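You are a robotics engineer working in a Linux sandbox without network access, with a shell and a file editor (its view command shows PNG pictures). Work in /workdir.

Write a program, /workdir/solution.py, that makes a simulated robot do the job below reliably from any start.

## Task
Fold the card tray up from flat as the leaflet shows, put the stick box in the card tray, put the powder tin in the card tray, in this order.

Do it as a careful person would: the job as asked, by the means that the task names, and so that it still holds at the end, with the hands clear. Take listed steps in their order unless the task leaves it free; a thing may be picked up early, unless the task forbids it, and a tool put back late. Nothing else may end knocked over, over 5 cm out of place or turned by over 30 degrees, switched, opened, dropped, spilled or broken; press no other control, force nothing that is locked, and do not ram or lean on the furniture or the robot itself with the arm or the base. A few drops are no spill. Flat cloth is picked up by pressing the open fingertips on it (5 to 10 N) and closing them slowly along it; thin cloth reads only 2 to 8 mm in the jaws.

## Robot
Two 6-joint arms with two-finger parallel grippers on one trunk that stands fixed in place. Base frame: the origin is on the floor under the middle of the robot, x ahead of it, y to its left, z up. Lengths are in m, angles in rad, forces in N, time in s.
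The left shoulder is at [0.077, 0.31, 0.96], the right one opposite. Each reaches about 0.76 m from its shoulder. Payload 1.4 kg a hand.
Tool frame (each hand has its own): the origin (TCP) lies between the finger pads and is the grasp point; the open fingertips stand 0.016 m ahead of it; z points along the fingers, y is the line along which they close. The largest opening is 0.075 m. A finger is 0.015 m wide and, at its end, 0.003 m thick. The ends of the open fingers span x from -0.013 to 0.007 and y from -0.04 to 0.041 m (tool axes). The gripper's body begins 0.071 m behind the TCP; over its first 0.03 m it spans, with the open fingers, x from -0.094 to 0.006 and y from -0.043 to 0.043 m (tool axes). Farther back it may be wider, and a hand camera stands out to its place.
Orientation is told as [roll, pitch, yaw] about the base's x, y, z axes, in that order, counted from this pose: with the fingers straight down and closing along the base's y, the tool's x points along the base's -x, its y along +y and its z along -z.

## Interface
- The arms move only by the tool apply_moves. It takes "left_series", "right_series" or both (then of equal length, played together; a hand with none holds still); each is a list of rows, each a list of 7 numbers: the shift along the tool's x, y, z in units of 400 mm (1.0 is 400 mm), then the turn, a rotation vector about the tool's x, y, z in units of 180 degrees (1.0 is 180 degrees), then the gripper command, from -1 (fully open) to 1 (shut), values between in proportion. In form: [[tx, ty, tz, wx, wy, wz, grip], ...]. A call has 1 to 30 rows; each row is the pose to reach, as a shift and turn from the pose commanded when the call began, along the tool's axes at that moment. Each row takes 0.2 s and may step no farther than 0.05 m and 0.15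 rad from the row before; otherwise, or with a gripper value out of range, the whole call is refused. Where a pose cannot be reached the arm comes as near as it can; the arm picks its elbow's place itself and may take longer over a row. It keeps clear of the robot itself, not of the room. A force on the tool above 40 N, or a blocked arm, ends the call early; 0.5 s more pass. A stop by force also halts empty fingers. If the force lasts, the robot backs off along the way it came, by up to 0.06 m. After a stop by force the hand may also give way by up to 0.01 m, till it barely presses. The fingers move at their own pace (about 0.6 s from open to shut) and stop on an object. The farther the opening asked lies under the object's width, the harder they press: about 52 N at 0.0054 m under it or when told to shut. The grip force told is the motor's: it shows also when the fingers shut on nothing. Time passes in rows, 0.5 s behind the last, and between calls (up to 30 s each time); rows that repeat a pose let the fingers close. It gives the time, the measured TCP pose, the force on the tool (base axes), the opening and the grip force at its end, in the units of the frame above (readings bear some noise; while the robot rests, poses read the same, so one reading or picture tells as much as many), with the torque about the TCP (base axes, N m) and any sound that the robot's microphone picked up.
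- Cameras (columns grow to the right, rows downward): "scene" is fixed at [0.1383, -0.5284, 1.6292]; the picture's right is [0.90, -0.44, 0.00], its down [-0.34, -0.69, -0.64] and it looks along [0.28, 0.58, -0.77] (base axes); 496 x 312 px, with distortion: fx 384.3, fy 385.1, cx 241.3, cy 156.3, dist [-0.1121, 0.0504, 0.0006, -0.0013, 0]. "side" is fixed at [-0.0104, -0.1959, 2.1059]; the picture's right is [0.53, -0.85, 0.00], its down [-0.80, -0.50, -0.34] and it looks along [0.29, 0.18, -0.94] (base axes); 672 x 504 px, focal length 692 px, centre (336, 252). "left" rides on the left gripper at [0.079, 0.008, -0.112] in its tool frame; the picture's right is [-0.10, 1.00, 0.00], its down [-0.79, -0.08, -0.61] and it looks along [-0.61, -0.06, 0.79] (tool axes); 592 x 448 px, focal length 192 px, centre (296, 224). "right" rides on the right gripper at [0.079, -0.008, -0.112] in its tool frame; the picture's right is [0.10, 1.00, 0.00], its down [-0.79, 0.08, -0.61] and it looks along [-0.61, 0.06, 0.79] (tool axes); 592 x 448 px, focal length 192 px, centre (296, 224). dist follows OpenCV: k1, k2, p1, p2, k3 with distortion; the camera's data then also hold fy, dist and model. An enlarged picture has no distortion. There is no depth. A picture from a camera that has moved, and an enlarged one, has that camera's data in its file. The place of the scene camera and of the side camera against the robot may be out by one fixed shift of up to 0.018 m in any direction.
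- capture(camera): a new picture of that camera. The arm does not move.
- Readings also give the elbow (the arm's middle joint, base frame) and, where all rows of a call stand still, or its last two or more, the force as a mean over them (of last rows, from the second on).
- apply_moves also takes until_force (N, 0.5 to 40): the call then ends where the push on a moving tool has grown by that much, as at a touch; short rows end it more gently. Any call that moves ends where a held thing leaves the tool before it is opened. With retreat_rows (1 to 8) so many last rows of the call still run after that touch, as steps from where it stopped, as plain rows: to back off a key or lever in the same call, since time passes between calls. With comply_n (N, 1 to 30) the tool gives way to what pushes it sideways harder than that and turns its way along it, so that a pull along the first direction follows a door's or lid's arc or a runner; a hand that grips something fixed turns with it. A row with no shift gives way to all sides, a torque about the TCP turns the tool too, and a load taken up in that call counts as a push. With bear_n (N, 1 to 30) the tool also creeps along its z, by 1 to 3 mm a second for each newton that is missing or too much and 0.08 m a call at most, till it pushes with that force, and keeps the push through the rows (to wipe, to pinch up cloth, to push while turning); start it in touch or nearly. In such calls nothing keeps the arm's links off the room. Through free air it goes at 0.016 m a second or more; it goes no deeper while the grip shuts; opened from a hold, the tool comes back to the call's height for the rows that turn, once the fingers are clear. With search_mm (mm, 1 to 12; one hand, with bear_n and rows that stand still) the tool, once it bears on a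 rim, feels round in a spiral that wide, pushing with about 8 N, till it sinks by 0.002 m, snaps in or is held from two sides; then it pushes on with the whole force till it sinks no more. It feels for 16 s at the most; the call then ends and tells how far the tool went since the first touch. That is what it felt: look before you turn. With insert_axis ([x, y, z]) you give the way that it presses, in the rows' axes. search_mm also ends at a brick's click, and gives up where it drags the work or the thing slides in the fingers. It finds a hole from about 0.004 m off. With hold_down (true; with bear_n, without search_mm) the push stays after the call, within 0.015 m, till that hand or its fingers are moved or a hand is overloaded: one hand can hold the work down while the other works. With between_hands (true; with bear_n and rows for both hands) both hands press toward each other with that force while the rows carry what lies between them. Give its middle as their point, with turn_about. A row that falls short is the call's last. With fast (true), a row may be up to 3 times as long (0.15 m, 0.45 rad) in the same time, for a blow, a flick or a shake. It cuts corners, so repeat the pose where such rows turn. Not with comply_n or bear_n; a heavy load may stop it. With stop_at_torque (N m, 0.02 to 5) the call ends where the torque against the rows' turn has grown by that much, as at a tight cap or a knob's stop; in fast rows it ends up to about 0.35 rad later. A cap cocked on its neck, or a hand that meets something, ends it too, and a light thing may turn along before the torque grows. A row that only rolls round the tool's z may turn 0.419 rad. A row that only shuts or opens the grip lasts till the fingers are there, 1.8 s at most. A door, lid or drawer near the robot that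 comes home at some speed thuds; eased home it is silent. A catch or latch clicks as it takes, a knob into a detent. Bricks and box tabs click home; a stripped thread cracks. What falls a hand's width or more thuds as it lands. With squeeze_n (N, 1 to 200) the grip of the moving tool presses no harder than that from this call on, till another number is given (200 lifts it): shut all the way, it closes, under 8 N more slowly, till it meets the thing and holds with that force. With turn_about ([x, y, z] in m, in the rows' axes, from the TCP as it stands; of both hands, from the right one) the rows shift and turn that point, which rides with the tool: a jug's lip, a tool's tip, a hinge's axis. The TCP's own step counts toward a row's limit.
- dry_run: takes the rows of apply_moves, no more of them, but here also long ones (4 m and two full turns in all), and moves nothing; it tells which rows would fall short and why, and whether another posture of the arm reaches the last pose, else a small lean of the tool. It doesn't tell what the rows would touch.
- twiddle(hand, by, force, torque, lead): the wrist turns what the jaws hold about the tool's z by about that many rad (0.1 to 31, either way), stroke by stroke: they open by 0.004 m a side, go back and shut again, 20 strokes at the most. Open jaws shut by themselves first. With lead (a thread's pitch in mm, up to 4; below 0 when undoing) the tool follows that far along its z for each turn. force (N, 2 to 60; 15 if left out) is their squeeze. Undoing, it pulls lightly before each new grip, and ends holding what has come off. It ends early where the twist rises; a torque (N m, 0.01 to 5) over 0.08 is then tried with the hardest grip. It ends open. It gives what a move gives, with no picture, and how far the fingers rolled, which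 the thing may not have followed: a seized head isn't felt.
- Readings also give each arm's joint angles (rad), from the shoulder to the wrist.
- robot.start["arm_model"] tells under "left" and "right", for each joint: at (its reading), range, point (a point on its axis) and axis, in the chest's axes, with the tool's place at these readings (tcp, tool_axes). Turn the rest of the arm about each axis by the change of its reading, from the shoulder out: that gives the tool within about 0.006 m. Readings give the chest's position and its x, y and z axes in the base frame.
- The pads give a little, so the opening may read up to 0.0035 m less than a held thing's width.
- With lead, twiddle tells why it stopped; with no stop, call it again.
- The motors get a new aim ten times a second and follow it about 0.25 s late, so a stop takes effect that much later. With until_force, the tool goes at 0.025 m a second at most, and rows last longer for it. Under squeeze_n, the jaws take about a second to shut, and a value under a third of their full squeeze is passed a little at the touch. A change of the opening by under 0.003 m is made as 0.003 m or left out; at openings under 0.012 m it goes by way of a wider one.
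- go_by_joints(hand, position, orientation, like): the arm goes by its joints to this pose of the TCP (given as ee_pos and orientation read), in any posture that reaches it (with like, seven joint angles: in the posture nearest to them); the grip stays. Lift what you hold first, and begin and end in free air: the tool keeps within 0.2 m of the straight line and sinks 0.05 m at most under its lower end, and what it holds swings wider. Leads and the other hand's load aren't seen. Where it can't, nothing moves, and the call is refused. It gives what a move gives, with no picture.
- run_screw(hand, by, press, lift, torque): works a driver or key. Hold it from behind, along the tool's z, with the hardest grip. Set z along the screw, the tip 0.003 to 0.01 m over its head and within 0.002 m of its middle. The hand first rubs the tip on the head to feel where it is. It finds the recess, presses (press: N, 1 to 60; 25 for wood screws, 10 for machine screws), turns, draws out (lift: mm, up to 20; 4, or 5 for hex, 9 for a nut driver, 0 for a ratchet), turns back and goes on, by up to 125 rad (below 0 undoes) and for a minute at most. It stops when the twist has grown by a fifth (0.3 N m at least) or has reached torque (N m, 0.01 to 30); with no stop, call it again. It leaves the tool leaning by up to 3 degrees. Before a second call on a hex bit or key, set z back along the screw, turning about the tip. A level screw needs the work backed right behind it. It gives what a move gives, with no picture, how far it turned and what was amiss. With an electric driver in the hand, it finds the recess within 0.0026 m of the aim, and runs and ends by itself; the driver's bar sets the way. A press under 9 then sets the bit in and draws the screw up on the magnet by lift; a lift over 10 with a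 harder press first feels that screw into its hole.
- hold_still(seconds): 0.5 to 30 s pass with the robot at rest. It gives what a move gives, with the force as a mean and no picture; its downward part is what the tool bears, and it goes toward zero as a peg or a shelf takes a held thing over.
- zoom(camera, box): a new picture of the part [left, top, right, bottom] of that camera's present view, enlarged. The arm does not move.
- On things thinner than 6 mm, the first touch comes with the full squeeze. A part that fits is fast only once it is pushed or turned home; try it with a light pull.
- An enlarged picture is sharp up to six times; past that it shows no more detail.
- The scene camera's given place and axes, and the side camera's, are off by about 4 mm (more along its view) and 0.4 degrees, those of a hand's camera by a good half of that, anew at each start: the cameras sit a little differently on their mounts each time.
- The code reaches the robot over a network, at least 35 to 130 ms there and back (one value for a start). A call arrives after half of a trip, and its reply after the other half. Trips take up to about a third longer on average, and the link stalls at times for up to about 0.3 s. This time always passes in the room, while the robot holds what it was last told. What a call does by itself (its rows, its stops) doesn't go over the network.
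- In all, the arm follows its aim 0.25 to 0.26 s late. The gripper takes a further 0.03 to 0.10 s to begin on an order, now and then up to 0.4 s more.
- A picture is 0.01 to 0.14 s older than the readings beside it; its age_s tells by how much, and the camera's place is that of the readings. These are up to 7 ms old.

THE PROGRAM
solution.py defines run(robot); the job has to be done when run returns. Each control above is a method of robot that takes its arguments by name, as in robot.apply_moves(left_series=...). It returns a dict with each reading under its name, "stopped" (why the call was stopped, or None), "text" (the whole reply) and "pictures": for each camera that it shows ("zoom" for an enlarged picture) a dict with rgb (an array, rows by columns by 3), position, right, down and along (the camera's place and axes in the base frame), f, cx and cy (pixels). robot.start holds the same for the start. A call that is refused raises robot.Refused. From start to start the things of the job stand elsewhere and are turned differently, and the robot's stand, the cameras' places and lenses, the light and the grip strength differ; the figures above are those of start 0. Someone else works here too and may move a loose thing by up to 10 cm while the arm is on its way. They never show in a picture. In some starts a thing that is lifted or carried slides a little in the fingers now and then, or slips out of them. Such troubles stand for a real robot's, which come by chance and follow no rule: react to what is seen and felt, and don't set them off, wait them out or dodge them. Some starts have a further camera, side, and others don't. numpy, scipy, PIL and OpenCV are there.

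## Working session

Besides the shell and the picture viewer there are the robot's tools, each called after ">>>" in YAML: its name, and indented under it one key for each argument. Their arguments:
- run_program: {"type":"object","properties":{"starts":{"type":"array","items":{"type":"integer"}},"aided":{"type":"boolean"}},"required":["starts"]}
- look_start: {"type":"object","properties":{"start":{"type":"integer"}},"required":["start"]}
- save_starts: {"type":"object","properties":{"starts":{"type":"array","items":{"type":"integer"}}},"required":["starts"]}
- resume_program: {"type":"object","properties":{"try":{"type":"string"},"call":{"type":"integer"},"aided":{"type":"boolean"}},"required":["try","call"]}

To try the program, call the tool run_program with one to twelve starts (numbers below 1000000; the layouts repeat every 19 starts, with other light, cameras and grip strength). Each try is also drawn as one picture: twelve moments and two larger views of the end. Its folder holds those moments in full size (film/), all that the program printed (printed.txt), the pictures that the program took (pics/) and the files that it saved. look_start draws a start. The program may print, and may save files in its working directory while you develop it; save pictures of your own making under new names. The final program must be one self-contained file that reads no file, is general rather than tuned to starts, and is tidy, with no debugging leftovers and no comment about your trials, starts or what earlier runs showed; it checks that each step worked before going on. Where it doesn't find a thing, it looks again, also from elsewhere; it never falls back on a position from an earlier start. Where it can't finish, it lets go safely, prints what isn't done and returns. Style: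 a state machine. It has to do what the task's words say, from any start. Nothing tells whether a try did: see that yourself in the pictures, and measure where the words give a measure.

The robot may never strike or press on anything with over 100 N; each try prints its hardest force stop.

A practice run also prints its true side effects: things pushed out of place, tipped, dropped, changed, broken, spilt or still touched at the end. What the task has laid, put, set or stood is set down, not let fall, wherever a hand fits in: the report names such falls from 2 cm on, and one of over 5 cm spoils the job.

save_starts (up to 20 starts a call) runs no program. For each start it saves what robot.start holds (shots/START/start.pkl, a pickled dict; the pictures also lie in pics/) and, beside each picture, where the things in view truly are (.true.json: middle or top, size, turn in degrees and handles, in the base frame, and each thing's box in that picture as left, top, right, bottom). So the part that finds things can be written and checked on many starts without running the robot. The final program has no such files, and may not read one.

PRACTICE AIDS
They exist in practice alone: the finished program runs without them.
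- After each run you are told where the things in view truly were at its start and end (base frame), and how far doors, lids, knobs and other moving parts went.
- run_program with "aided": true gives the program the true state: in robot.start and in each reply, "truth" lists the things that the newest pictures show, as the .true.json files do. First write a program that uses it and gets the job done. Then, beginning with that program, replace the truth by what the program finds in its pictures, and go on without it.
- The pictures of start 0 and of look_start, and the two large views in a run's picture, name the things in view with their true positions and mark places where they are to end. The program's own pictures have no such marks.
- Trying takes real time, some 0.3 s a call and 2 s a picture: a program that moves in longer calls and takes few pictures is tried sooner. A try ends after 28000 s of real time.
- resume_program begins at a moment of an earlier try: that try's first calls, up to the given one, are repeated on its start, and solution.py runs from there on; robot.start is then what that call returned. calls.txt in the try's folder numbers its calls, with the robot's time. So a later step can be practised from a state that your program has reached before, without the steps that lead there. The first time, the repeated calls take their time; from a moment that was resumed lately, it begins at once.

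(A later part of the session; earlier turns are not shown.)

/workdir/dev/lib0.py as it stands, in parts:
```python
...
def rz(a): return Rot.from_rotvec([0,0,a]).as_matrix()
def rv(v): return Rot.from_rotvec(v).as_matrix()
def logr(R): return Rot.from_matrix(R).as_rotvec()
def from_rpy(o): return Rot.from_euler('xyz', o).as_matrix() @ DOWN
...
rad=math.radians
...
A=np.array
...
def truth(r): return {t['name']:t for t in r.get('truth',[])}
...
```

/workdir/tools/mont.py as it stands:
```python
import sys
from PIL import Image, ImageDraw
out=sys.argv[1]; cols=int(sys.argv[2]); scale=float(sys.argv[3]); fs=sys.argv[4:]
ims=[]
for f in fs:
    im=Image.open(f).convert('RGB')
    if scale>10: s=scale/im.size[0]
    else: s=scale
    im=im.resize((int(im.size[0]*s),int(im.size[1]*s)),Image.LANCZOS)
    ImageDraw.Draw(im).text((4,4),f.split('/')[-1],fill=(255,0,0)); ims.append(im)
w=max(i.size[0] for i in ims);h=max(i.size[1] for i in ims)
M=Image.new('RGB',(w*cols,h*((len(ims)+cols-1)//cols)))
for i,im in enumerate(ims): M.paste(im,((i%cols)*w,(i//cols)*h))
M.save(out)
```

>>> run_program:
  starts: [4]
  aided: true

```text
start 4: the program ran to its end; ended at 42 s after 37 calls; force stops 0; side effects: none; picture: runs/003_start4/film.png
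truly, at the start (base frame, m): card tray middle [0.451, 0.072, 0.751], turned -66.0 degrees; stick box middle [0.415, 0.39, 0.761], turned 8.0 degrees; card tray inside top [0.454, 0.074, 0.753], turned -66.0 degrees; powder tin middle [0.582, -0.193, 0.772], turned 118.0 degrees; card tray left front ear middle [0.309, 0.157, 0.751], turned to 0.0 degrees (shut 90.0, open 0.0); card tray left outer wall middle [0.394, 0.198, 0.751], turned to 0.0 degrees (shut 90.0, open 0.0); card tray left wall top middle [0.381, 0.227, 0.751], turned to 0.0 degrees (shut 90.0, open 0.0); card tray left inner wall middle [0.368, 0.256, 0.751], turned to 0.0 degrees (shut 90.0, open 0.0); card tray front wall middle [0.363, 0.033, 0.751], turned to 0.0 degrees (shut 90.0, open 0.0); card tray left back ear middle [0.482, 0.234, 0.751], turned to 0.0 degrees (shut 90.0, open 0.0); card tray back wall middle [0.538, 0.111, 0.751], turned to 0.0 degrees (shut 90.0, open 0.0); card tray right front ear middle [0.42, -0.089, 0.751], turned to 0.0 degrees (shut 90.0, open 0.0); card tray right outer wall middle [0.507, -0.053, 0.751], turned to 0.0 degrees (shut 90.0, open 0.0); card tray right wall top middle [0.52, -0.083, 0.751], turned to 0.0 degrees (shut 90.0, open 0.0); card tray right back ear middle [0.592, -0.012, 0.751], turned to 0.0 degrees (shut 90.0, open 0.0); card tray right inner wall middle [0.533, -0.112, 0.751], turned to 0.0 degrees (shut 90.0, open 0.0)
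truly, at the end (base frame, m): card tray middle [0.451, 0.072, 0.751], turned -66.0 degrees; stick box middle [0.415, 0.39, 0.761], turned 8.0 degrees; card tray inside top [0.454, 0.074, 0.753], turned -66.0 degrees; powder tin middle [0.582, -0.193, 0.772], turned 118.0 degrees; card tray left front ear middle [0.309, 0.157, 0.751], turned to 0.0 degrees (shut 90.0, open 0.0); card tray left outer wall middle [0.394, 0.198, 0.751], turned to 0.0 degrees (shut 90.0, open 0.0); card tray left wall top middle [0.381, 0.227, 0.751], turned to 0.0 degrees (shut 90.0, open 0.0); card tray left inner wall middle [0.368, 0.256, 0.751], turned to 0.0 degrees (shut 90.0, open 0.0); card tray front wall middle [0.363, 0.033, 0.751], turned to 0.0 degrees (shut 90.0, open 0.0); card tray left back ear middle [0.482, 0.234, 0.751], turned to 0.0 degrees (shut 90.0, open 0.0); card tray back wall middle [0.538, 0.111, 0.751], turned to 0.0 degrees (shut 90.0, open 0.0); card tray right front ear middle [0.42, -0.089, 0.751], turned to 0.0 degrees (shut 90.0, open 0.0); card tray right outer wall middle [0.507, -0.053, 0.751], turned to 0.0 degrees (shut 90.0, open 0.0); card tray right wall top middle [0.52, -0.083, 0.751], turned to 0.0 degrees (shut 90.0, open 0.0); card tray right back ear middle [0.592, -0.012, 0.751], turned to 0.0 degrees (shut 90.0, open 0.0); card tray right inner wall middle [0.533, -0.112, 0.751], turned to 0.0 degrees (shut 90.0, open 0.0)
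truly, parts that move: card tray left front ear turns from 90 (shut) to 0 (open) degrees: 0 at the start, 0 to 0 on the way, 0 at the end; card tray left outer wall turns from 90 (shut) to 0 (open) degrees: 0 at the start, 0 to 0 on the way, 0 at the end; card tray left wall top turns from 90 (shut) to 0 (open) degrees: 0 at the start, 0 to 0 on the way, 0 at the end; card tray left inner wall turns from 90 (shut) to 0 (open) degrees: 0 at the start, 0 to 0 on the way, 0 at the end; card tray front wall turns from 90 (shut) to 0 (open) degrees: 0 at the start, 0 to 0 on the way, 0 at the end; card tray left back ear turns from 90 (shut) to 0 (open) degrees: 0 at the start, 0 to 0 on the way, 0 at the end; card tray back wall turns from 90 (shut) to 0 (open) degrees: 0 at the start, 0 to 0 on the way, 0 at the end; card tray right front ear turns from 90 (shut) to 0 (open) degrees: 0 at the start, 0 to 0 on the way, 0 at the end
0.1013 0.8074] err mm [1.9 1.3 7.4] deg [-0.1 -0.4  0.8] F [0.9, 0.4, 2.1] w 0.0
13  l p [0.4219 0.1013 0.8074] err mm [1.9 1.3 7.4] deg [-0.1 -0.4  0.8] F [0.9, 0.4, 2.1] w 0.0
14  l p [0.3201 0.103  0.7972] err mm [ 0.1  3.  -2.8] deg [0.8 0.8 0.8] F [4.4, -2.9, -1.9] w 0.0
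15  l p [0.3201 0.103  0.7972] err mm [ 0.1  3.  -2.8] deg [0.8 0.8 0.8] F [4.4, -2.9, -1.9] w 0.0
16  l p [0.3569 0.202  0.7981] err mm [-3.1  2.  -1.9] deg [0.7 0.9 0.4] F [-1.5, -0.9, 0.1] w 0.0
17  l p [0.3569 0.202  0.7981] err mm [-3.1  2.  -1.9] deg [0.7 0.9 0.4] F [-1.5, -0.9, 0.1] w 0.0
18  l p [0.4519 0.0513 0.8243] err mm [1.9 1.3 4.3] deg [-0.8 -0.3 -0.5] F [-8.1, 4.1, -0.1] w 0.0
19  l p [0.4519 0.0513 0.8243] err mm [1.9 1.3 4.3] deg [-0.8 -0.3 -0.5] F [-8.1, 4.1, -0.1] w 0.0
21  r p [ 0.3902 -0.1508  0.9825] err mm [ 0.2 -0.8  2.5] deg [-0.1 -0.6  0.5] F [-9.2, -4.7, -4.4] w 0.0751
22  r p [ 0.3902 -0.1508  0.9825] err mm [ 0.2 -0.8  2.5] deg [-0.1 -0.6  0.5] F [-9.2, -4.7, -4.4] w 0.0751
23  r p [ 0.3896 -0.1515  0.9457] err mm [-0.4 -1.5 -4.3] deg [-0.6  0.9 -0.7] F [6.7, 3.0, 1.6] w 0.0751
24  r p [ 0.3896 -0.1515  0.9457] err mm [-0.4 -1.5 -4.3] deg [-0.6  0.9 -0.7] F [6.7, 3.0, 1.6] w 0.0751
25  r p [ 0.3909 -0.1501  0.8564] err mm [ 0.9 -0.1  6.4] deg [ 0.1 -0.5 -0.7] F [2.5, 1.7, 3.2] w 0.0
26  r p [ 0.3909 -0.1501  0.8564] err mm [ 0.9 -0.1  6.4] deg [ 0.1 -0.5 -0.7] F [2.5, 1.7, 3.2] w 0.0
27  r p [ 0.4514 -0.0506  0.8535] err mm [ 1.4 -0.6  3.5] deg [ 0.3 -0.4  0.3] F [-11.7, -6.7, -1.2] w 0.0
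28  r p [ 0.4514 -0.0506  0.8535] err mm [ 1.4 -0.6  3.5] deg [ 0.3 -0.4  0.3] F [-11.7, -6.7, -1.2] w 0.0
29  r p [ 0.4529 -0.0507  0.8073] err mm [ 2.9 -0.7  7.3] deg [ 0.2 -0.5 -0.6] F [-4.3, -3.3, 1.4] w 0.0
30  r p [ 0.4529 -0.0507  0.8073] err mm [ 2.9 -0.7  7.3] deg [ 0.2 -0.5 -0.6] F [-4.3, -3.3, 1.4] w 0.0
31  r p [ 0.3496 -0.0526  0.7942] err mm [-0.4 -2.6 -5.8] deg [-1.   1.  -0.7] F [3.4, 2.7, 1.1] w 0.0
32  r p [ 0.3496 -0.0526  0.7942] err mm [-0.4 -2.6 -5.8] deg [-1.   1.  -0.7] F [3.4, 2.7, 1.1] w 0.0
33  r p [ 0.3898 -0.1506  0.7956] err mm [-0.2 -0.6 -4.4] deg [-0.9  0.7  0.5] F [5.0, 0.8, 0.6] w 0.0
34  r p [ 0.3898 -0.1506  0.7956] err mm [-0.2 -0.6 -4.4] deg [-0.9  0.7  0.5] F [5.0, 0.8, 0.6] w 0.0
35  r p [0.4809 0.0017 0.8252] err mm [0.9 1.7 5.2] deg [ 0.6 -0.3  0.4] F [-9.0, -9.0, -0.6] w 0.0
36  r p [0.4809 0.0017 0.8252] err mm [0.9 1.7 5.2] deg [ 0.6 -0.3  0.4] F [-9.0, -9.0, -0.6] w 0.0
taken ['stopped', 'text', 'taken', 'truth', 'pictures']
```

```bash
cd /workdir; head -c 2600 runs/003_start4/printed.txt; ls runs/003_start4 runs/003_start4/pics | grep -v json | tr '\n' ' '; python3 tools/mont.py /tmp/m.png 4 490 runs/003_start4/pics/00[1-9]_*.png runs/003_start4/pics/01[0-2]_*.png
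```

```text
/workdir/runs/003_start4 True
time_s: 1.6
left_ee_pos: [0.3589, 0.2011, 0.9802]
left_orientation: [0.006, -0.014, 0.005]
left_force: [-7.2, 1.7, -3.5]
left_moment: [0.05, -0.15, 0.07]
left_grip_width: 0.0751
left_grip_force: 0.1
left_joint angles: [0.284, 0.316, 0.0, 1.456, 1.358, 1.58, 0.29]
left_elbow: [0.1581, 0.2711, 1.2111]
right_ee_pos: [0.2864, -0.4256, 0.9602]
right_orientation: [-0.016, 0.011, -0.006]
right_force: [-0.1, -0.1, 0.5]
right_moment: [0.02, 0.0, 0.0]
right_grip_width: 0.0751
right_grip_force: 0.1
right_joint angles: [-0.426, 0.106, 0.0, 1.794, 1.244, 1.588, -0.419]
right_elbow: [0.1038, -0.3201, 1.2232]
left joints allow a turn about the tool's z of: [2.443, -1.745]
chest position: [-0.0001, 0.0001, 0.96]
chest axes: [[1.0, 0.0, 0.0], [0.0, 1.0, 0.0], [0.0, 0.0, 1.0]] ['stopped', 'text', 'time_s', 'left_ee_pos', 'left_orientation', 'left_force', 'left_moment', 'left_grip_width', 'left_grip_force', 'left_joint angles', 'left_elbow', 'right_ee_pos', 'right_orientation', 'right_force', 'right_moment', 'right_grip_width', 'right_grip_force', 'right_joint angles', 'right_elbow', "left joints allow a turn about the tool's z of", 'chest position', 'chest axes', 'truth', 'pictures'] []
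4  l p [0.3589 0.2011 0.9802] err mm [-1.1  1.1  0.2] deg [ 0.3 -0.8  0.3] F [-7.2, 1.7, -3.5] w 0.0751
5  l p [0.3589 0.2011 0.9802] err mm [-1.1  1.1  0.2] deg [ 0.3 -0.8  0.3] F [-7.2, 1.7, -3.5] w 0.0751
6  l p [0.3609 0.2023 0.9459] err mm [ 0.9  2.3 -4.1] deg [0.9 0.9 0.8] F [5.9, -0.4, 1.4] w 0.0751
7  l p [0.3609 0.2023 0.9459] err mm [ 0.9  2.3 -4.1] deg [0.9 0.9 0.8] F [5.9, -0.4, 1.4] w 0.0751
8  l p [0.3594 0.2014 0.8539] err mm [-0.6  1.4  3.9] deg [ 0.1 -0.7  0.8] F [-2.1, 0.5, 0.0] w 0.0
9  l p [0.3594 0.2014 0.8539] err mm [-0.6  1.4  3.9] deg [ 0.1 -0.7  0.8] F [-2.1, 0.5, 0.0] w 0.0
10  l p [0.4226 0.1009 0.8521] err mm [2.6 0.9 2.1] deg [-0.3 -0.8 -0.1] F [-0.3, -0.5, 0.4] w 0.0
11  l p [0.4226 0.1009 0.8521] err mm [2.6 0.9 2.1] deg [-0.3 -0.8 -0.1] F [-0.3, -0.5, 0.4] w 0.0
12  l p [0.4219 0.1013 0.8074] err mm [1.9 1.3 7.4] deg [-0.1 -0.4  0.8] F [0.9, 0.4, 2.1] w 0.0
13  l p [0.4219 0.1013 0.8074] err mm [1.9 1.3 7.4] deg [-0.1 -0.4  0.8] F [0.9, 0.4, 2.1] w 0.0
14  l p [0.3201 0.103  0.7972] err mm [ 0.1  3.  -2.8] deg [0.8 0.8 0.8] F [4.4, -2.9, -1.9] w 0.0
15  l p [0.3201 0.103  0.7972] err mm [ 0.1  3.  -2.8] deg [0.8 0.8 0.8] F [4.4, -2.9, -1.9] w 0.0
16  l p [0.3569 0.202  0.7981] err mm [-3.1  2.  -1.9] deg [0.7 0.9 0.4] F [-1.5, -0.9, 0.1] w 0.0
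17  l p [0.3569 0.202  0.7981] err mm [-3.1  2.  -1.9] deg [0.7 0.9 0.4] F [-1.5, -0.runs/003_start4: calls.txt film film.png log.pkl pics printed.txt solution.py  runs/003_start4/pics: 000_left.png 000_right.png 000_scene.png 000_side.png 001_zoom.png 002_zoom.png 003_zoom.png 005_left.png 007_left.png 010_left.png 012_left.png 014_left.png 017_left.png 019_left.png 022_left.png 026_right.png 028_right.png 030_right.png 033_right.png 035_right.png 037_right.png 040_right.png 042_right.png 
```

View /tmp/m.png

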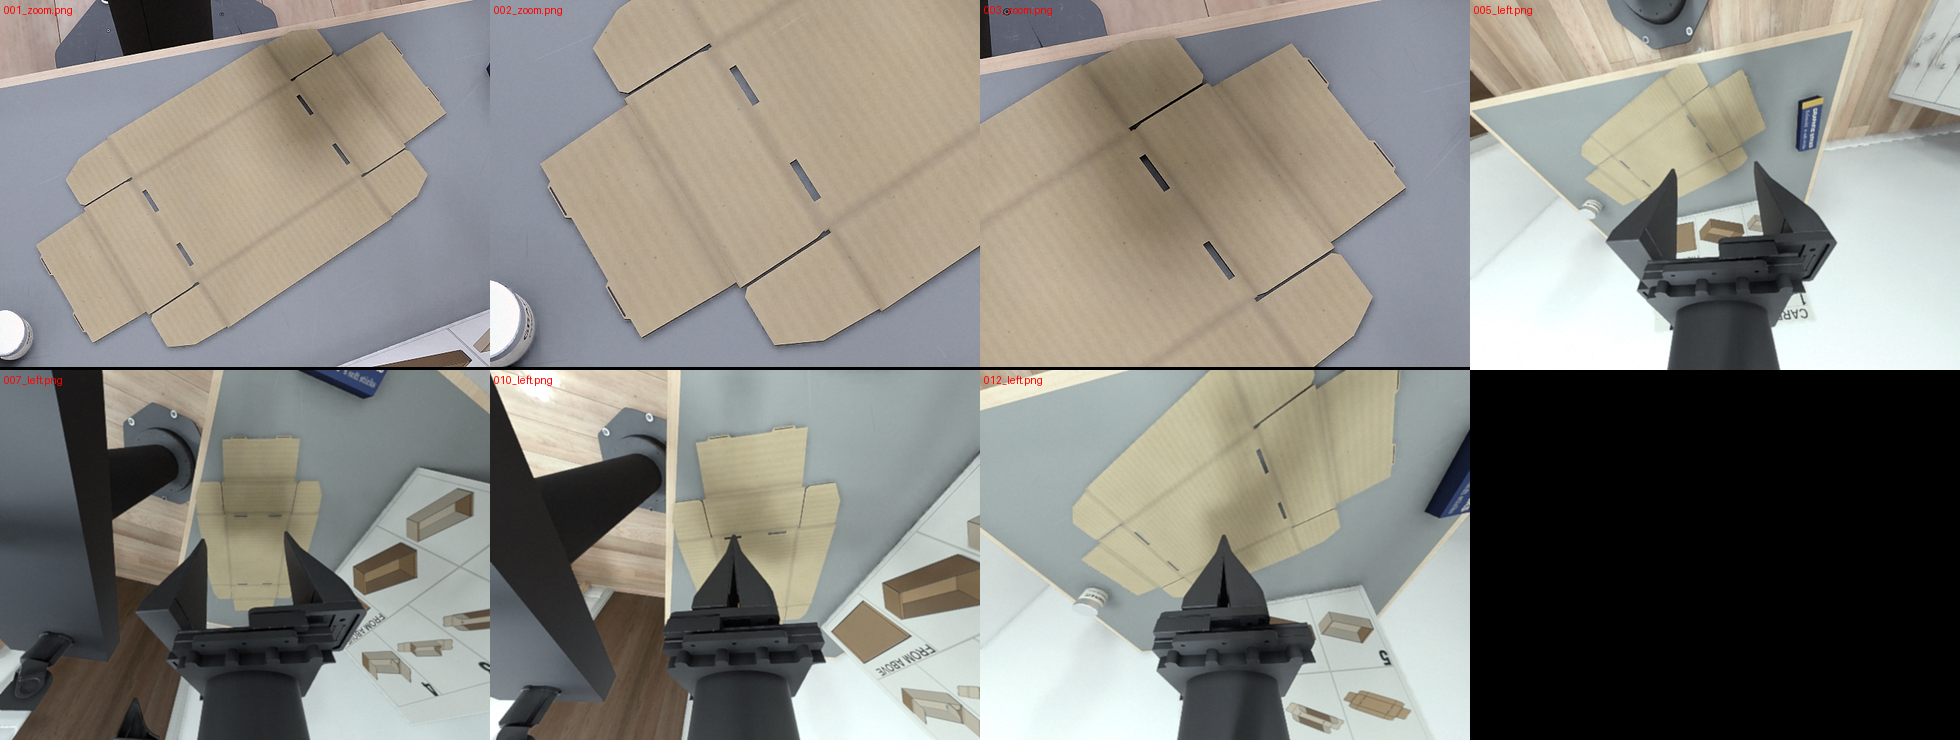

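```bash
cd /workdir; cat > /tmp/a.py <<'E'
exec(open('dev/lib0.py').read())
L=pickle.load(open('runs/003_start4/log.pkl','rb'))
T=truth(L[3]['r'])
import json,glob
# average geometry from the truth of all starts
acc={}
for s in range(19):
    th={}
    for f in glob.glob(f'shots/{s}/pics/*.true.json'):
        for t in json.load(open(f))['things']: th[t['name']]=t
    def d(a,b,k):
        a='card tray '+a;b='card tray '+b
        if a in th and b in th: acc.setdefault((a[10:],b[10:],k),[]).append(np.linalg.norm(A(th[a][k])-A(th[b][k]))/2)
    for k in ('centre','pivot'):
        for n in ('outer wall','wall top','inner wall','front ear','back ear'): d('left '+n,'right '+n,k)
        d('front wall','back wall',k); d('left front ear','left back ear',k)
for k,v in acc.items(): print(k,len(v),round(np.mean(v)*1000,2),round(np.std(v)*1000,2))
a=A(T['card tray right inner wall']['centre']);b=A(T['card tray left inner wall']['centre'])
c=(a+b)/2; u=(a-b)/np.linalg.norm(a-b); v=np.cross([0,0,1],u); c[2]=0.753
p=L[0]['r']['pictures']['zoom']
S=4
U,V=np.meshgrid(np.arange(-245,245,1/S)/1000,np.arange(140,-140,-1/S)/1000)
P=c+U[...,None]*u+V[...,None]*v-p['position']
z=P@p['along']; x=P@p['right']/z*p['f']+p['cx']-0.5; y=P@p['down']/z*p['f']+p['cy']-0.5
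im=cv2.remap(p['rgb'],x.astype('f'),y.astype('f'),cv2.INTER_CUBIC)
for k in range(-240,241,20):
    for j in range(-120,121,20):
        cv2.circle(im,((k+245)*S,(140-j)*S),1,(255,0,0),-1)
    cv2.putText(im,str(k),((k+245)*S-10,15),0,0.4,(255,0,0))
cv2.imwrite('/tmp/m.png',im[...,::-1]); print(p['rgb'].shape,{k:v for k,v in p.items() if k!='rgb'})
E
python3 /tmp/a.py
```

```text
('left outer wall', 'right outer wall', 'centre') 13 137.65 0.24
('left wall top', 'right wall top', 'centre') 13 169.82 0.15
('left inner wall', 'right inner wall', 'centre') 10 201.7 0.23
('left outer wall', 'right outer wall', 'pivot') 13 108.32 0.18
('left wall top', 'right wall top', 'pivot') 13 166.35 0.28
('left inner wall', 'right inner wall', 'pivot') 10 173.07 0.19
('left front ear', 'right front ear', 'centre') 14 134.72 0.19
('left back ear', 'right back ear', 'centre') 13 134.68 0.19
('front wall', 'back wall', 'centre') 13 95.74 0.16
('left front ear', 'left back ear', 'centre') 14 94.22 0.19
('left front ear', 'right front ear', 'pivot') 14 104.79 0.19
('left back ear', 'right back ear', 'pivot') 13 104.85 0.2
('front wall', 'back wall', 'pivot') 13 66.42 0.2
('left front ear', 'left back ear', 'pivot') 14 96.22 0.14Traceback (most recent call last):
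  File "/tmp/a.py", line 18, in <module>
    a=A(T['card tray right inner wall']['centre']);b=A(T['card tray left inner wall']['centre'])
        ~^^^^^^^^^^^^^^^^^^^^^^^^^^^^^^
KeyError: 'card tray right inner wall'
```

View /tmp/m.png

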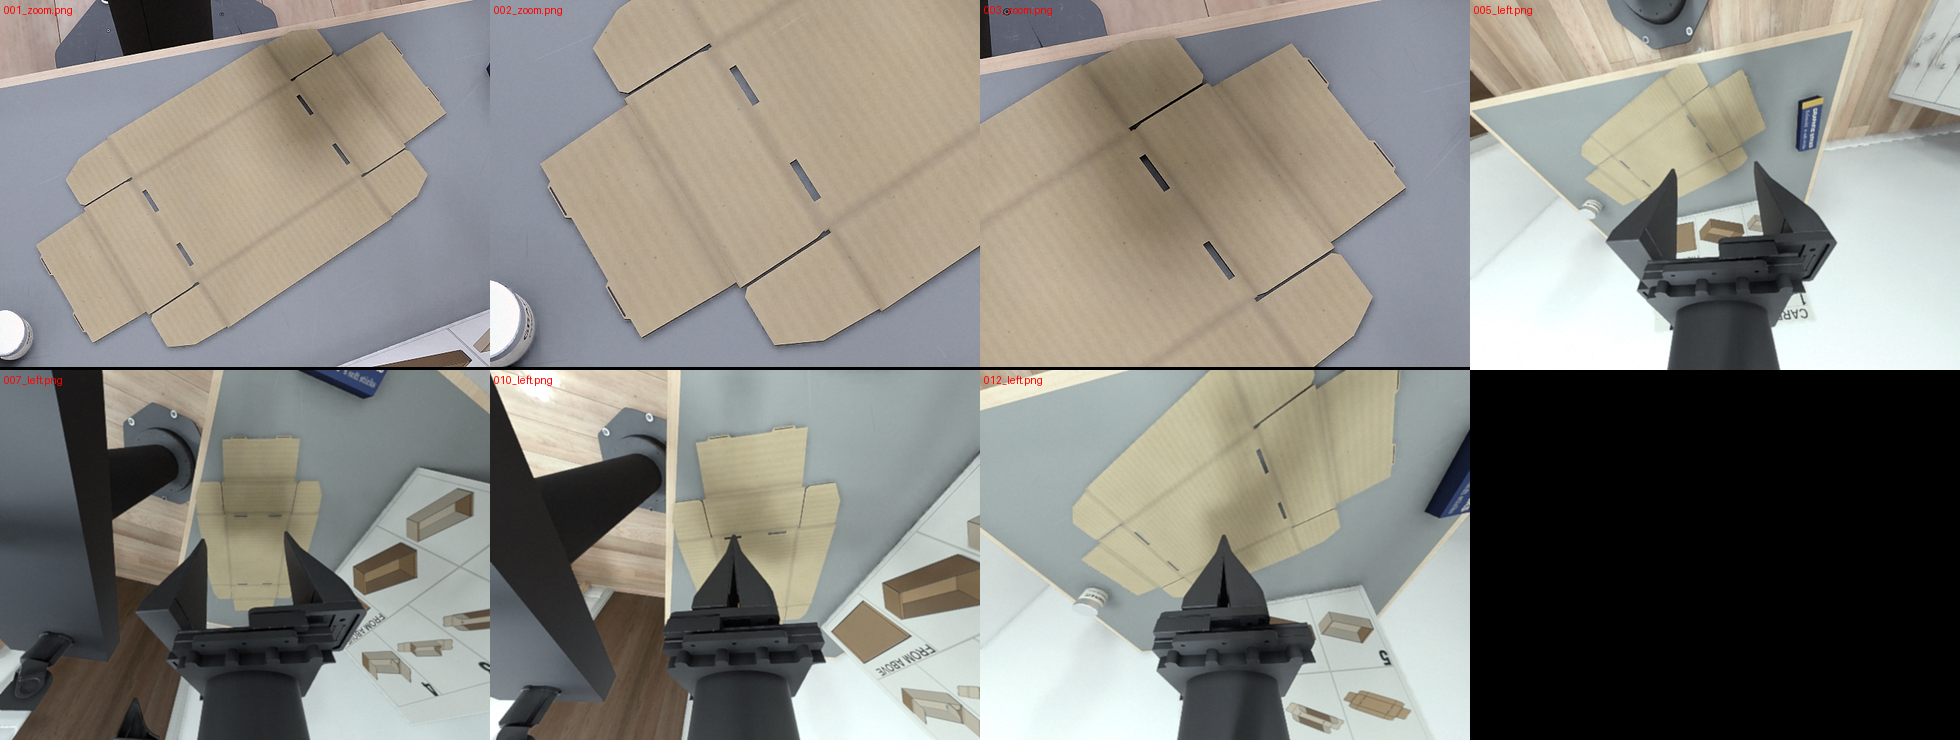

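```bash
cd /workdir; sed -i "s/T=truth(L\[3\]\['r'\])/T={}\nfor e in L: T.update(truth(e['r']))\nprint([len(truth(e['r'])) for e in L])/" /tmp/a.py; python3 /tmp/a.py | grep -v "^('"
```

```text
[16, 16, 16, 16, 16, 16, 16, 16, 16, 16, 16, 16, 16, 16, 16, 16, 16, 16, 16, 16, 16, 16, 16, 16, 16, 16, 16, 16, 16, 16, 16, 16, 16, 16, 16, 16, 16]
(504, 672, 3) {'position': array([0.7544, 0.0249, 1.7441]), 'right': array([0.1573, 0.9875, 0.    ]), 'down': array([ 0.9144, -0.1457, -0.3778]), 'along': array([-0.3731,  0.0594, -0.9259]), 'f': 1281.8, 'cx': 338.1, 'cy': 130.2, 'age_s': 0.068}
```

View /tmp/m.png

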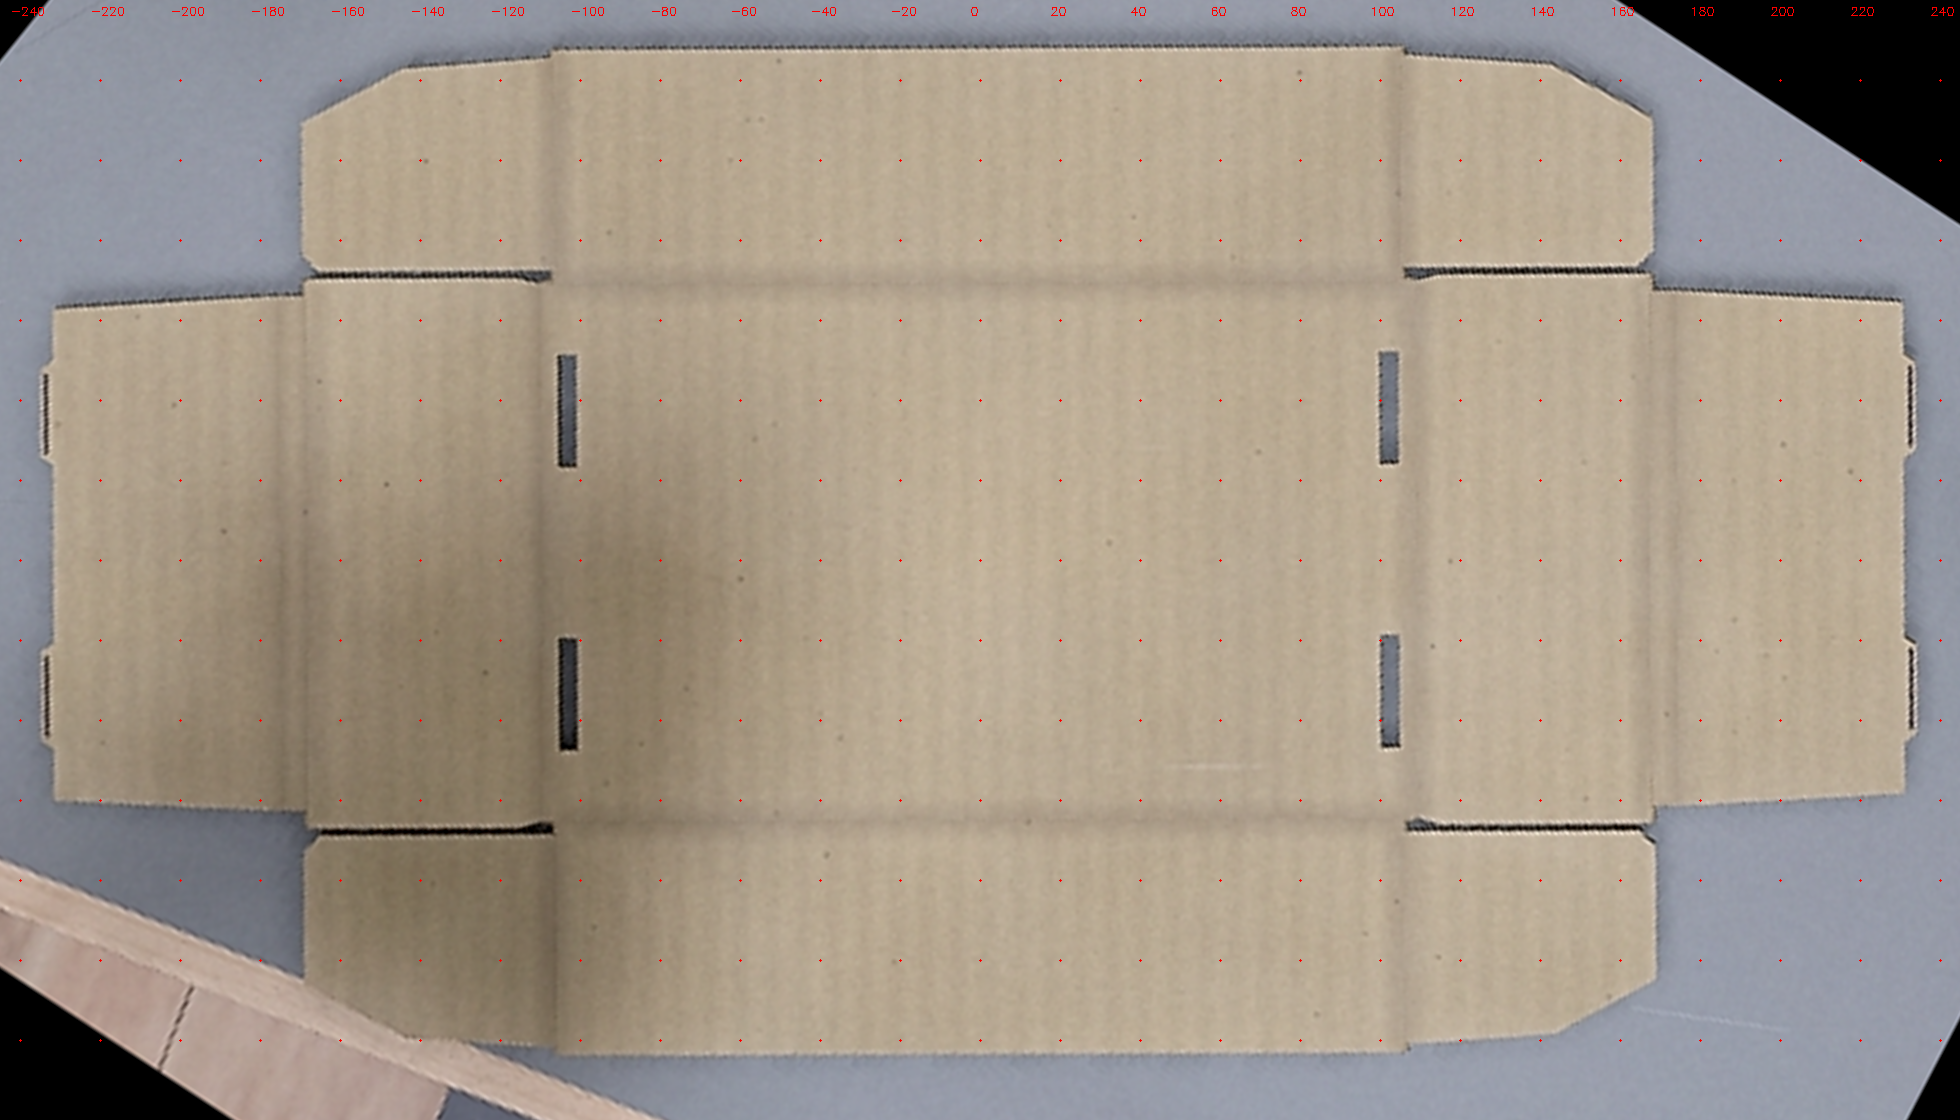

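```bash
cd /workdir
cat > dev/vis0.py <<'E'
TH=0.003
def _sym(pts): return [(a,b) for a,b in pts]+[(a,-b) for a,b in pts[::-1]]
def panels(ang):
    """ang: dict of hinge angles -> list of (name, corners Nx3 (mid-plane), normal)"""
    Z=A([0,0,1.0]); out=[]
    def add(n,o,a,b,pts): 
        pts=A(pts)/1000; out.append((n,o+pts[:,:1]*a+pts[:,1:]*b,np.cross(a,b)))
    U=A([1.0,0,0]);V=A([0,1.0,0]); O=Z*TH/2
    add('floor',O,U,V,_sym([(-108.3,66.4),(108.3,66.4)]))
    for sv in (1,-1):
        t=ang.get(('wall',sv),0); d=sv*V*math.cos(t)+Z*math.sin(t); n=-sv*V*math.sin(t)+Z*math.cos(t); o=O+sv*V*.0664
        add(('wall',sv),o,d,U,_sym([(0,106.2),(58.7,106.2)]))
        for su in (1,-1):
            e=ang.get(('ear',su,sv),0); a=su*U*math.cos(e)+n*math.sin(e)
            add(('ear',su,sv),o+su*U*.1048,a,d,[(0,3.9),(0,56.9),(38.8,54.2),(63.4,41.1),(63.4,7.6),(59.7,3.9)])
    for su in (1,-1):
        o=O+su*U*.1083; t=0
        for n,l,w0,w1 in (('outer',58.05,68,68),('top',6.7,64.3,64),('inner',57.25,64,61.3)):
            t+=ang.get((n,su),0); d=su*U*math.cos(t)+Z*math.sin(t)
            add((n,su),o,d,V,_sym([(0,w0),(l,w1)])); o=o+d*l/1000
    return out
def proj(pic,Pc):
    z=np.maximum(Pc[...,2],1e-3); x=Pc[...,0]/z; y=Pc[...,1]/z
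    if pic.get('dist') is not None:
        k1,k2,p1,p2,k3=pic['dist']; r=np.minimum(x*x+y*y,2.0); k=1+r*(k1+r*(k2+r*k3))
        x,y=x*k+2*p1*x*y+p2*(r+2*x*x),y*k+p1*(r+2*y*y)+2*p2*x*y
    return np.stack([x*pic['f']+pic['cx']-.5,y*pic.get('fy',pic['f'])+pic['cy']-.5],-1)
def campose(pic):
    R=np.stack([pic['right'],pic['down'],pic['along']],1); u,_,v=np.linalg.svd(R); return A(pic['position']),u@v
def samp(im,xy): return cv2.remap(im,xy[...,0].astype('f'),xy[...,1].astype('f'),cv2.INTER_LINEAR,borderMode=cv2.BORDER_REPLICATE)
def outline(pic,R,t,ang,sp=0.005):
    """silhouette samples: (panel idx, corner weights..)"""
    eye=-R.T@t; P=[];D=[];C=[];polys=[]
    for i,(n,c,nr) in enumerate(panels(ang)):
        c=c+nr*np.sign(nr@(eye-c[0]))*TH/2; polys.append((c,nr))
        for a,b in zip(c,np.roll(c,-1,0)):
            l=np.linalg.norm(b-a); k=int(l/sp)
            for j in range(k): P.append(a+(b-a)*(j+.5)/k); D.append((b-a)/l); C.append(c.mean(0))
    P=A(P);D=A(D);C=A(C)
    N=np.cross(D,P-eye); N/=np.linalg.norm(N,axis=1)[:,None]; N*=np.sign(((P-C)*N).sum(1))[:,None]
    Q=P+N*0.0035; hit=np.zeros(len(P),bool)
    for c,nr in polys:
        s=np.cross(c-eye,np.roll(c,-1,0)-eye); s*=np.sign(s@(c.mean(0)-eye))[:,None]
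        hit|=((Q-eye)@s.T>0).all(1)
    return P[~hit],N[~hit]
def cardness(pic):
    im=pic['rgb'].astype('f'); return im
def fit(pic,R,t,ang={},ranges=(30,20,12,6,3,3),draw=None):
    im=cv2.GaussianBlur(pic['rgb'].astype('f'),(0,0),0.7); H,W=im.shape[:2]
    for rg in ranges:
        P,N=outline(pic,R,t,ang); Pc=P@R.T+t; x=proj(pic,Pc)
        ok=(Pc[:,2]>0.03)&(x[:,0]>3)&(x[:,0]<W-4)&(x[:,1]>3)&(x[:,1]<H-4); P,N,Pc,x=P[ok],N[ok],Pc[ok],x[ok]
        Nc=N@R.T; n=Nc[:,:2]/np.linalg.norm(Nc[:,:2],axis=1)[:,None]
        s=np.arange(-rg-3,rg+3.01,.5); prof=samp(im,x[:,None]+s[None,:,None]*n[:,None])
        ch=np.log((prof[...,0]+12)/(prof[...,2]+12)); br=prof.mean(-1)
        step=ch[:,:-12]-ch[:,12:]; good=(np.minimum(br[:,:-12],br[:,12:])>0.5*np.median(br[:,:6]))&(step>0.12)
        k=np.median((prof[:,-1,0]+1)/(prof[:,-1,2]+1)); f=prof[...,0]-k*prof[...,2]
        gr=(f[:,4:-8]-f[:,8:-4])*good; j=gr.argmax(1); I=np.arange(len(j)); ok=(gr[I,j]>5)&(j>0)&(j<gr.shape[1]-1); j=np.clip(j,1,gr.shape[1]-2)
        a,b,c=gr[I,j-1],gr[I,j],gr[I,j+1]; d=s[6:-6][j]+.5*np.clip((a-c)/(2*(a-2*b+c)-1e-6),-.5,.5)
        tgt=(x+d[:,None]*n)[ok];P=P[ok];n=n[ok]
        for it in range(8):
            Pc=P@R.T+t; x0=proj(pic,Pc); r=((tgt-x0)*n).sum(1)
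            J=np.stack([((proj(pic,Pc+1e-5*e)-x0)*n).sum(1)/1e-5 for e in np.eye(3)],1); J=np.hstack([np.cross(Pc,J),J])
            sg=max(0.4,1.5*np.median(abs(r))); w=1/(1+(r/sg)**2)**2
            dx=np.linalg.solve(J.T@(J*w[:,None])+np.eye(6)*100,J.T@(w*r)); dR=rv(dx[:3]); R=dR@R; t=dR@t+dx[3:]
    if draw:
        o=cv2.resize(pic['rgb'][...,::-1],None,fx=2,fy=2)
        for p in proj(pic,outline(pic,R,t,ang)[0]@R.T+t): cv2.circle(o,tuple(int(v) for v in np.clip(p*2+1,-9999,9999)),1,(255,0,0),-1)
        for p,ww in zip(tgt,w): cv2.circle(o,tuple(int(v) for v in p*2+1),1,(0,255,0) if ww>.2 else (0,0,255),-1)
        cv2.imwrite(draw,o)
    return R,t,int((abs(r)<1).sum()),float(np.median(abs(r)))
def tray_truth(T):
    c=A(T['card tray']['centre'],float); c[2]=np.mean(T['card tray']['foot_top_z'])*.667+c[2]*.333-0.0015
    a=rad(T['card tray']['yaw'])
    if 'card tray right outer wall' in T and 'card tray left outer wall' in T:
        d=A(T['card tray right outer wall']['pivot'])-A(T['card tray left outer wall']['pivot']); a=math.atan2(d[1],d[0])
    if math.sin(a)>0: a+=math.pi
    return c,rz(a)
E
cat > /tmp/a.py <<'E'
exec(open('dev/lib0.py').read());exec(open('dev/vis0.py').read())
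L=pickle.load(open('runs/003_start4/log.pkl','rb'))
T={}
for e in L: T.update(truth(e['r']))
c,Rt=tray_truth(T); print(c)
for i,e in enumerate(L):
    if e['name']!='capture': continue
    h,pic=list(e['r']['pictures'].items())[0]; rd=L[i-1]['r']
    pc,Rc=campose(pic); p=A(rd[h+'_ee_pos']);Rh=from_rpy(rd[h+'_orientation'])
    t0=time.time()
    R,t,n,res=fit(pic,Rc.T@Rt,Rc.T@(c-pc),draw=f'/tmp/f{i:02d}.png')
    Rc2=Rt@R.T; pc2=c-Rc2@t; E=Rc2@Rc.T
    tip=p+Rh@[0,0,.016]; tip2=pc2+E@(tip-pc)
    print(h[0],n,'%.2f'%res,'tip err',np.round((tip2-tip)*1000,1),'rot',np.round(np.degrees(logr(E)),1),'q',np.delete(rd[h+'_joint angles'],2),'%.2fs'%(time.time()-t0))
print(Rh.T@(pc-p),Rh.T@Rc)
E
python3 /tmp/a.py; python3 tools/mont.py /tmp/m.png 4 490 /tmp/f??.png
```

```text
[0.451  0.072  0.7498]
l 217 0.08 tip err [-1.4 -0.6  5.5] rot [ 0.3 -0.9 -1.6] q [0.284 0.316 1.456 1.358 1.58  0.29 ] 0.11s
l 166 0.12 tip err [1.1 0.2 4.2] rot [ 0.1 -1.  -1.3] q [ 0.4    0.326  1.583  1.251  1.578 -0.634] 0.11s
l 158 0.08 tip err [1.  0.8 4.6] rot [ 0.1 -1.4 -1.3] q [ 0.414  0.379  1.887  0.866  1.578 -0.724] 0.12s
l 183 0.09 tip err [-1.2  0.5  3.2] rot [ 0.2 -0.9 -1.4] q [0.456 0.768 1.271 1.089 1.573 0.456] 0.11s
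l 133 0.06 tip err [1.1 1.8 3.2] rot [ 0.2 -1.  -1.3] q [ 0.529  0.843  1.323  0.967  1.573 -0.243] 0.10s
l 112 0.11 tip err [ 2.6 -0.6  3.2] rot [-0.1 -1.2 -1.3] q [ 0.745  0.543  1.901  0.717  1.571 -0.812] 0.10s
l 174 0.09 tip err [0.4 1.8 4.4] rot [ 0.6 -1.8 -1.3] q [ 0.246  0.286  2.286  0.307  1.241 -0.852] 0.11s
l 150 0.08 tip err [-2.4  2.2  3.7] rot [ 0.7 -0.9 -1.3] q [0.576 0.63  1.646 0.428 1.655 0.202] 0.11s
r 229 0.12 tip err [-1.4 -1.6  4.4] rot [2.7 0.2 3.5] q [0.382 0.518 1.157 1.456 1.576 0.374] 0.11s
r 141 0.11 tip err [ 1.3 -2.9  2.4] rot [2.4 1.  3.3] q [ 0.487  0.518  1.307  1.335  1.573 -0.548] 0.11s
r 144 0.09 tip err [ 1.1 -3.   3.1] rot [2.3 1.  3.3] q [ 0.499  0.555  1.611  0.969  1.574 -0.641] 0.11s
r 169 0.10 tip err [-1.4 -3.3  3.5] rot [2.4 0.6 3.4] q [0.52  1.04  0.77  1.323 1.571 0.515] 0.11s
r 188 0.12 tip err [ 0.4 -5.2  1.6] rot [2.2 1.1 3.3] q [ 0.583  1.105  0.829  1.199  1.573 -0.192] 0.11s
r 92 0.10 tip err [ 1.1 -2.9  3.7] rot [1.5 2.1 2.9] q [ 0.787  0.733  1.587  0.848  1.569 -0.771] 0.11s
r 155 0.11 tip err [ 0.9 -3.9  4.2] rot [ 1.4 -0.9  4.1] q [ 0.37   0.428  2.091  0.325  1.274 -0.745] 0.11s
r 141 0.15 tip err [-3.1 -6.1  0.6] rot [0.3 0.7 4.3] q [0.635 0.834 1.283 0.593 1.684 0.257] 0.11s
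[ 0.0778 -0.0072 -0.1111] [[ 0.099  -0.7866 -0.6094]
 [ 0.9951  0.0796  0.0589]
 [ 0.0022 -0.6123  0.7907]]
```

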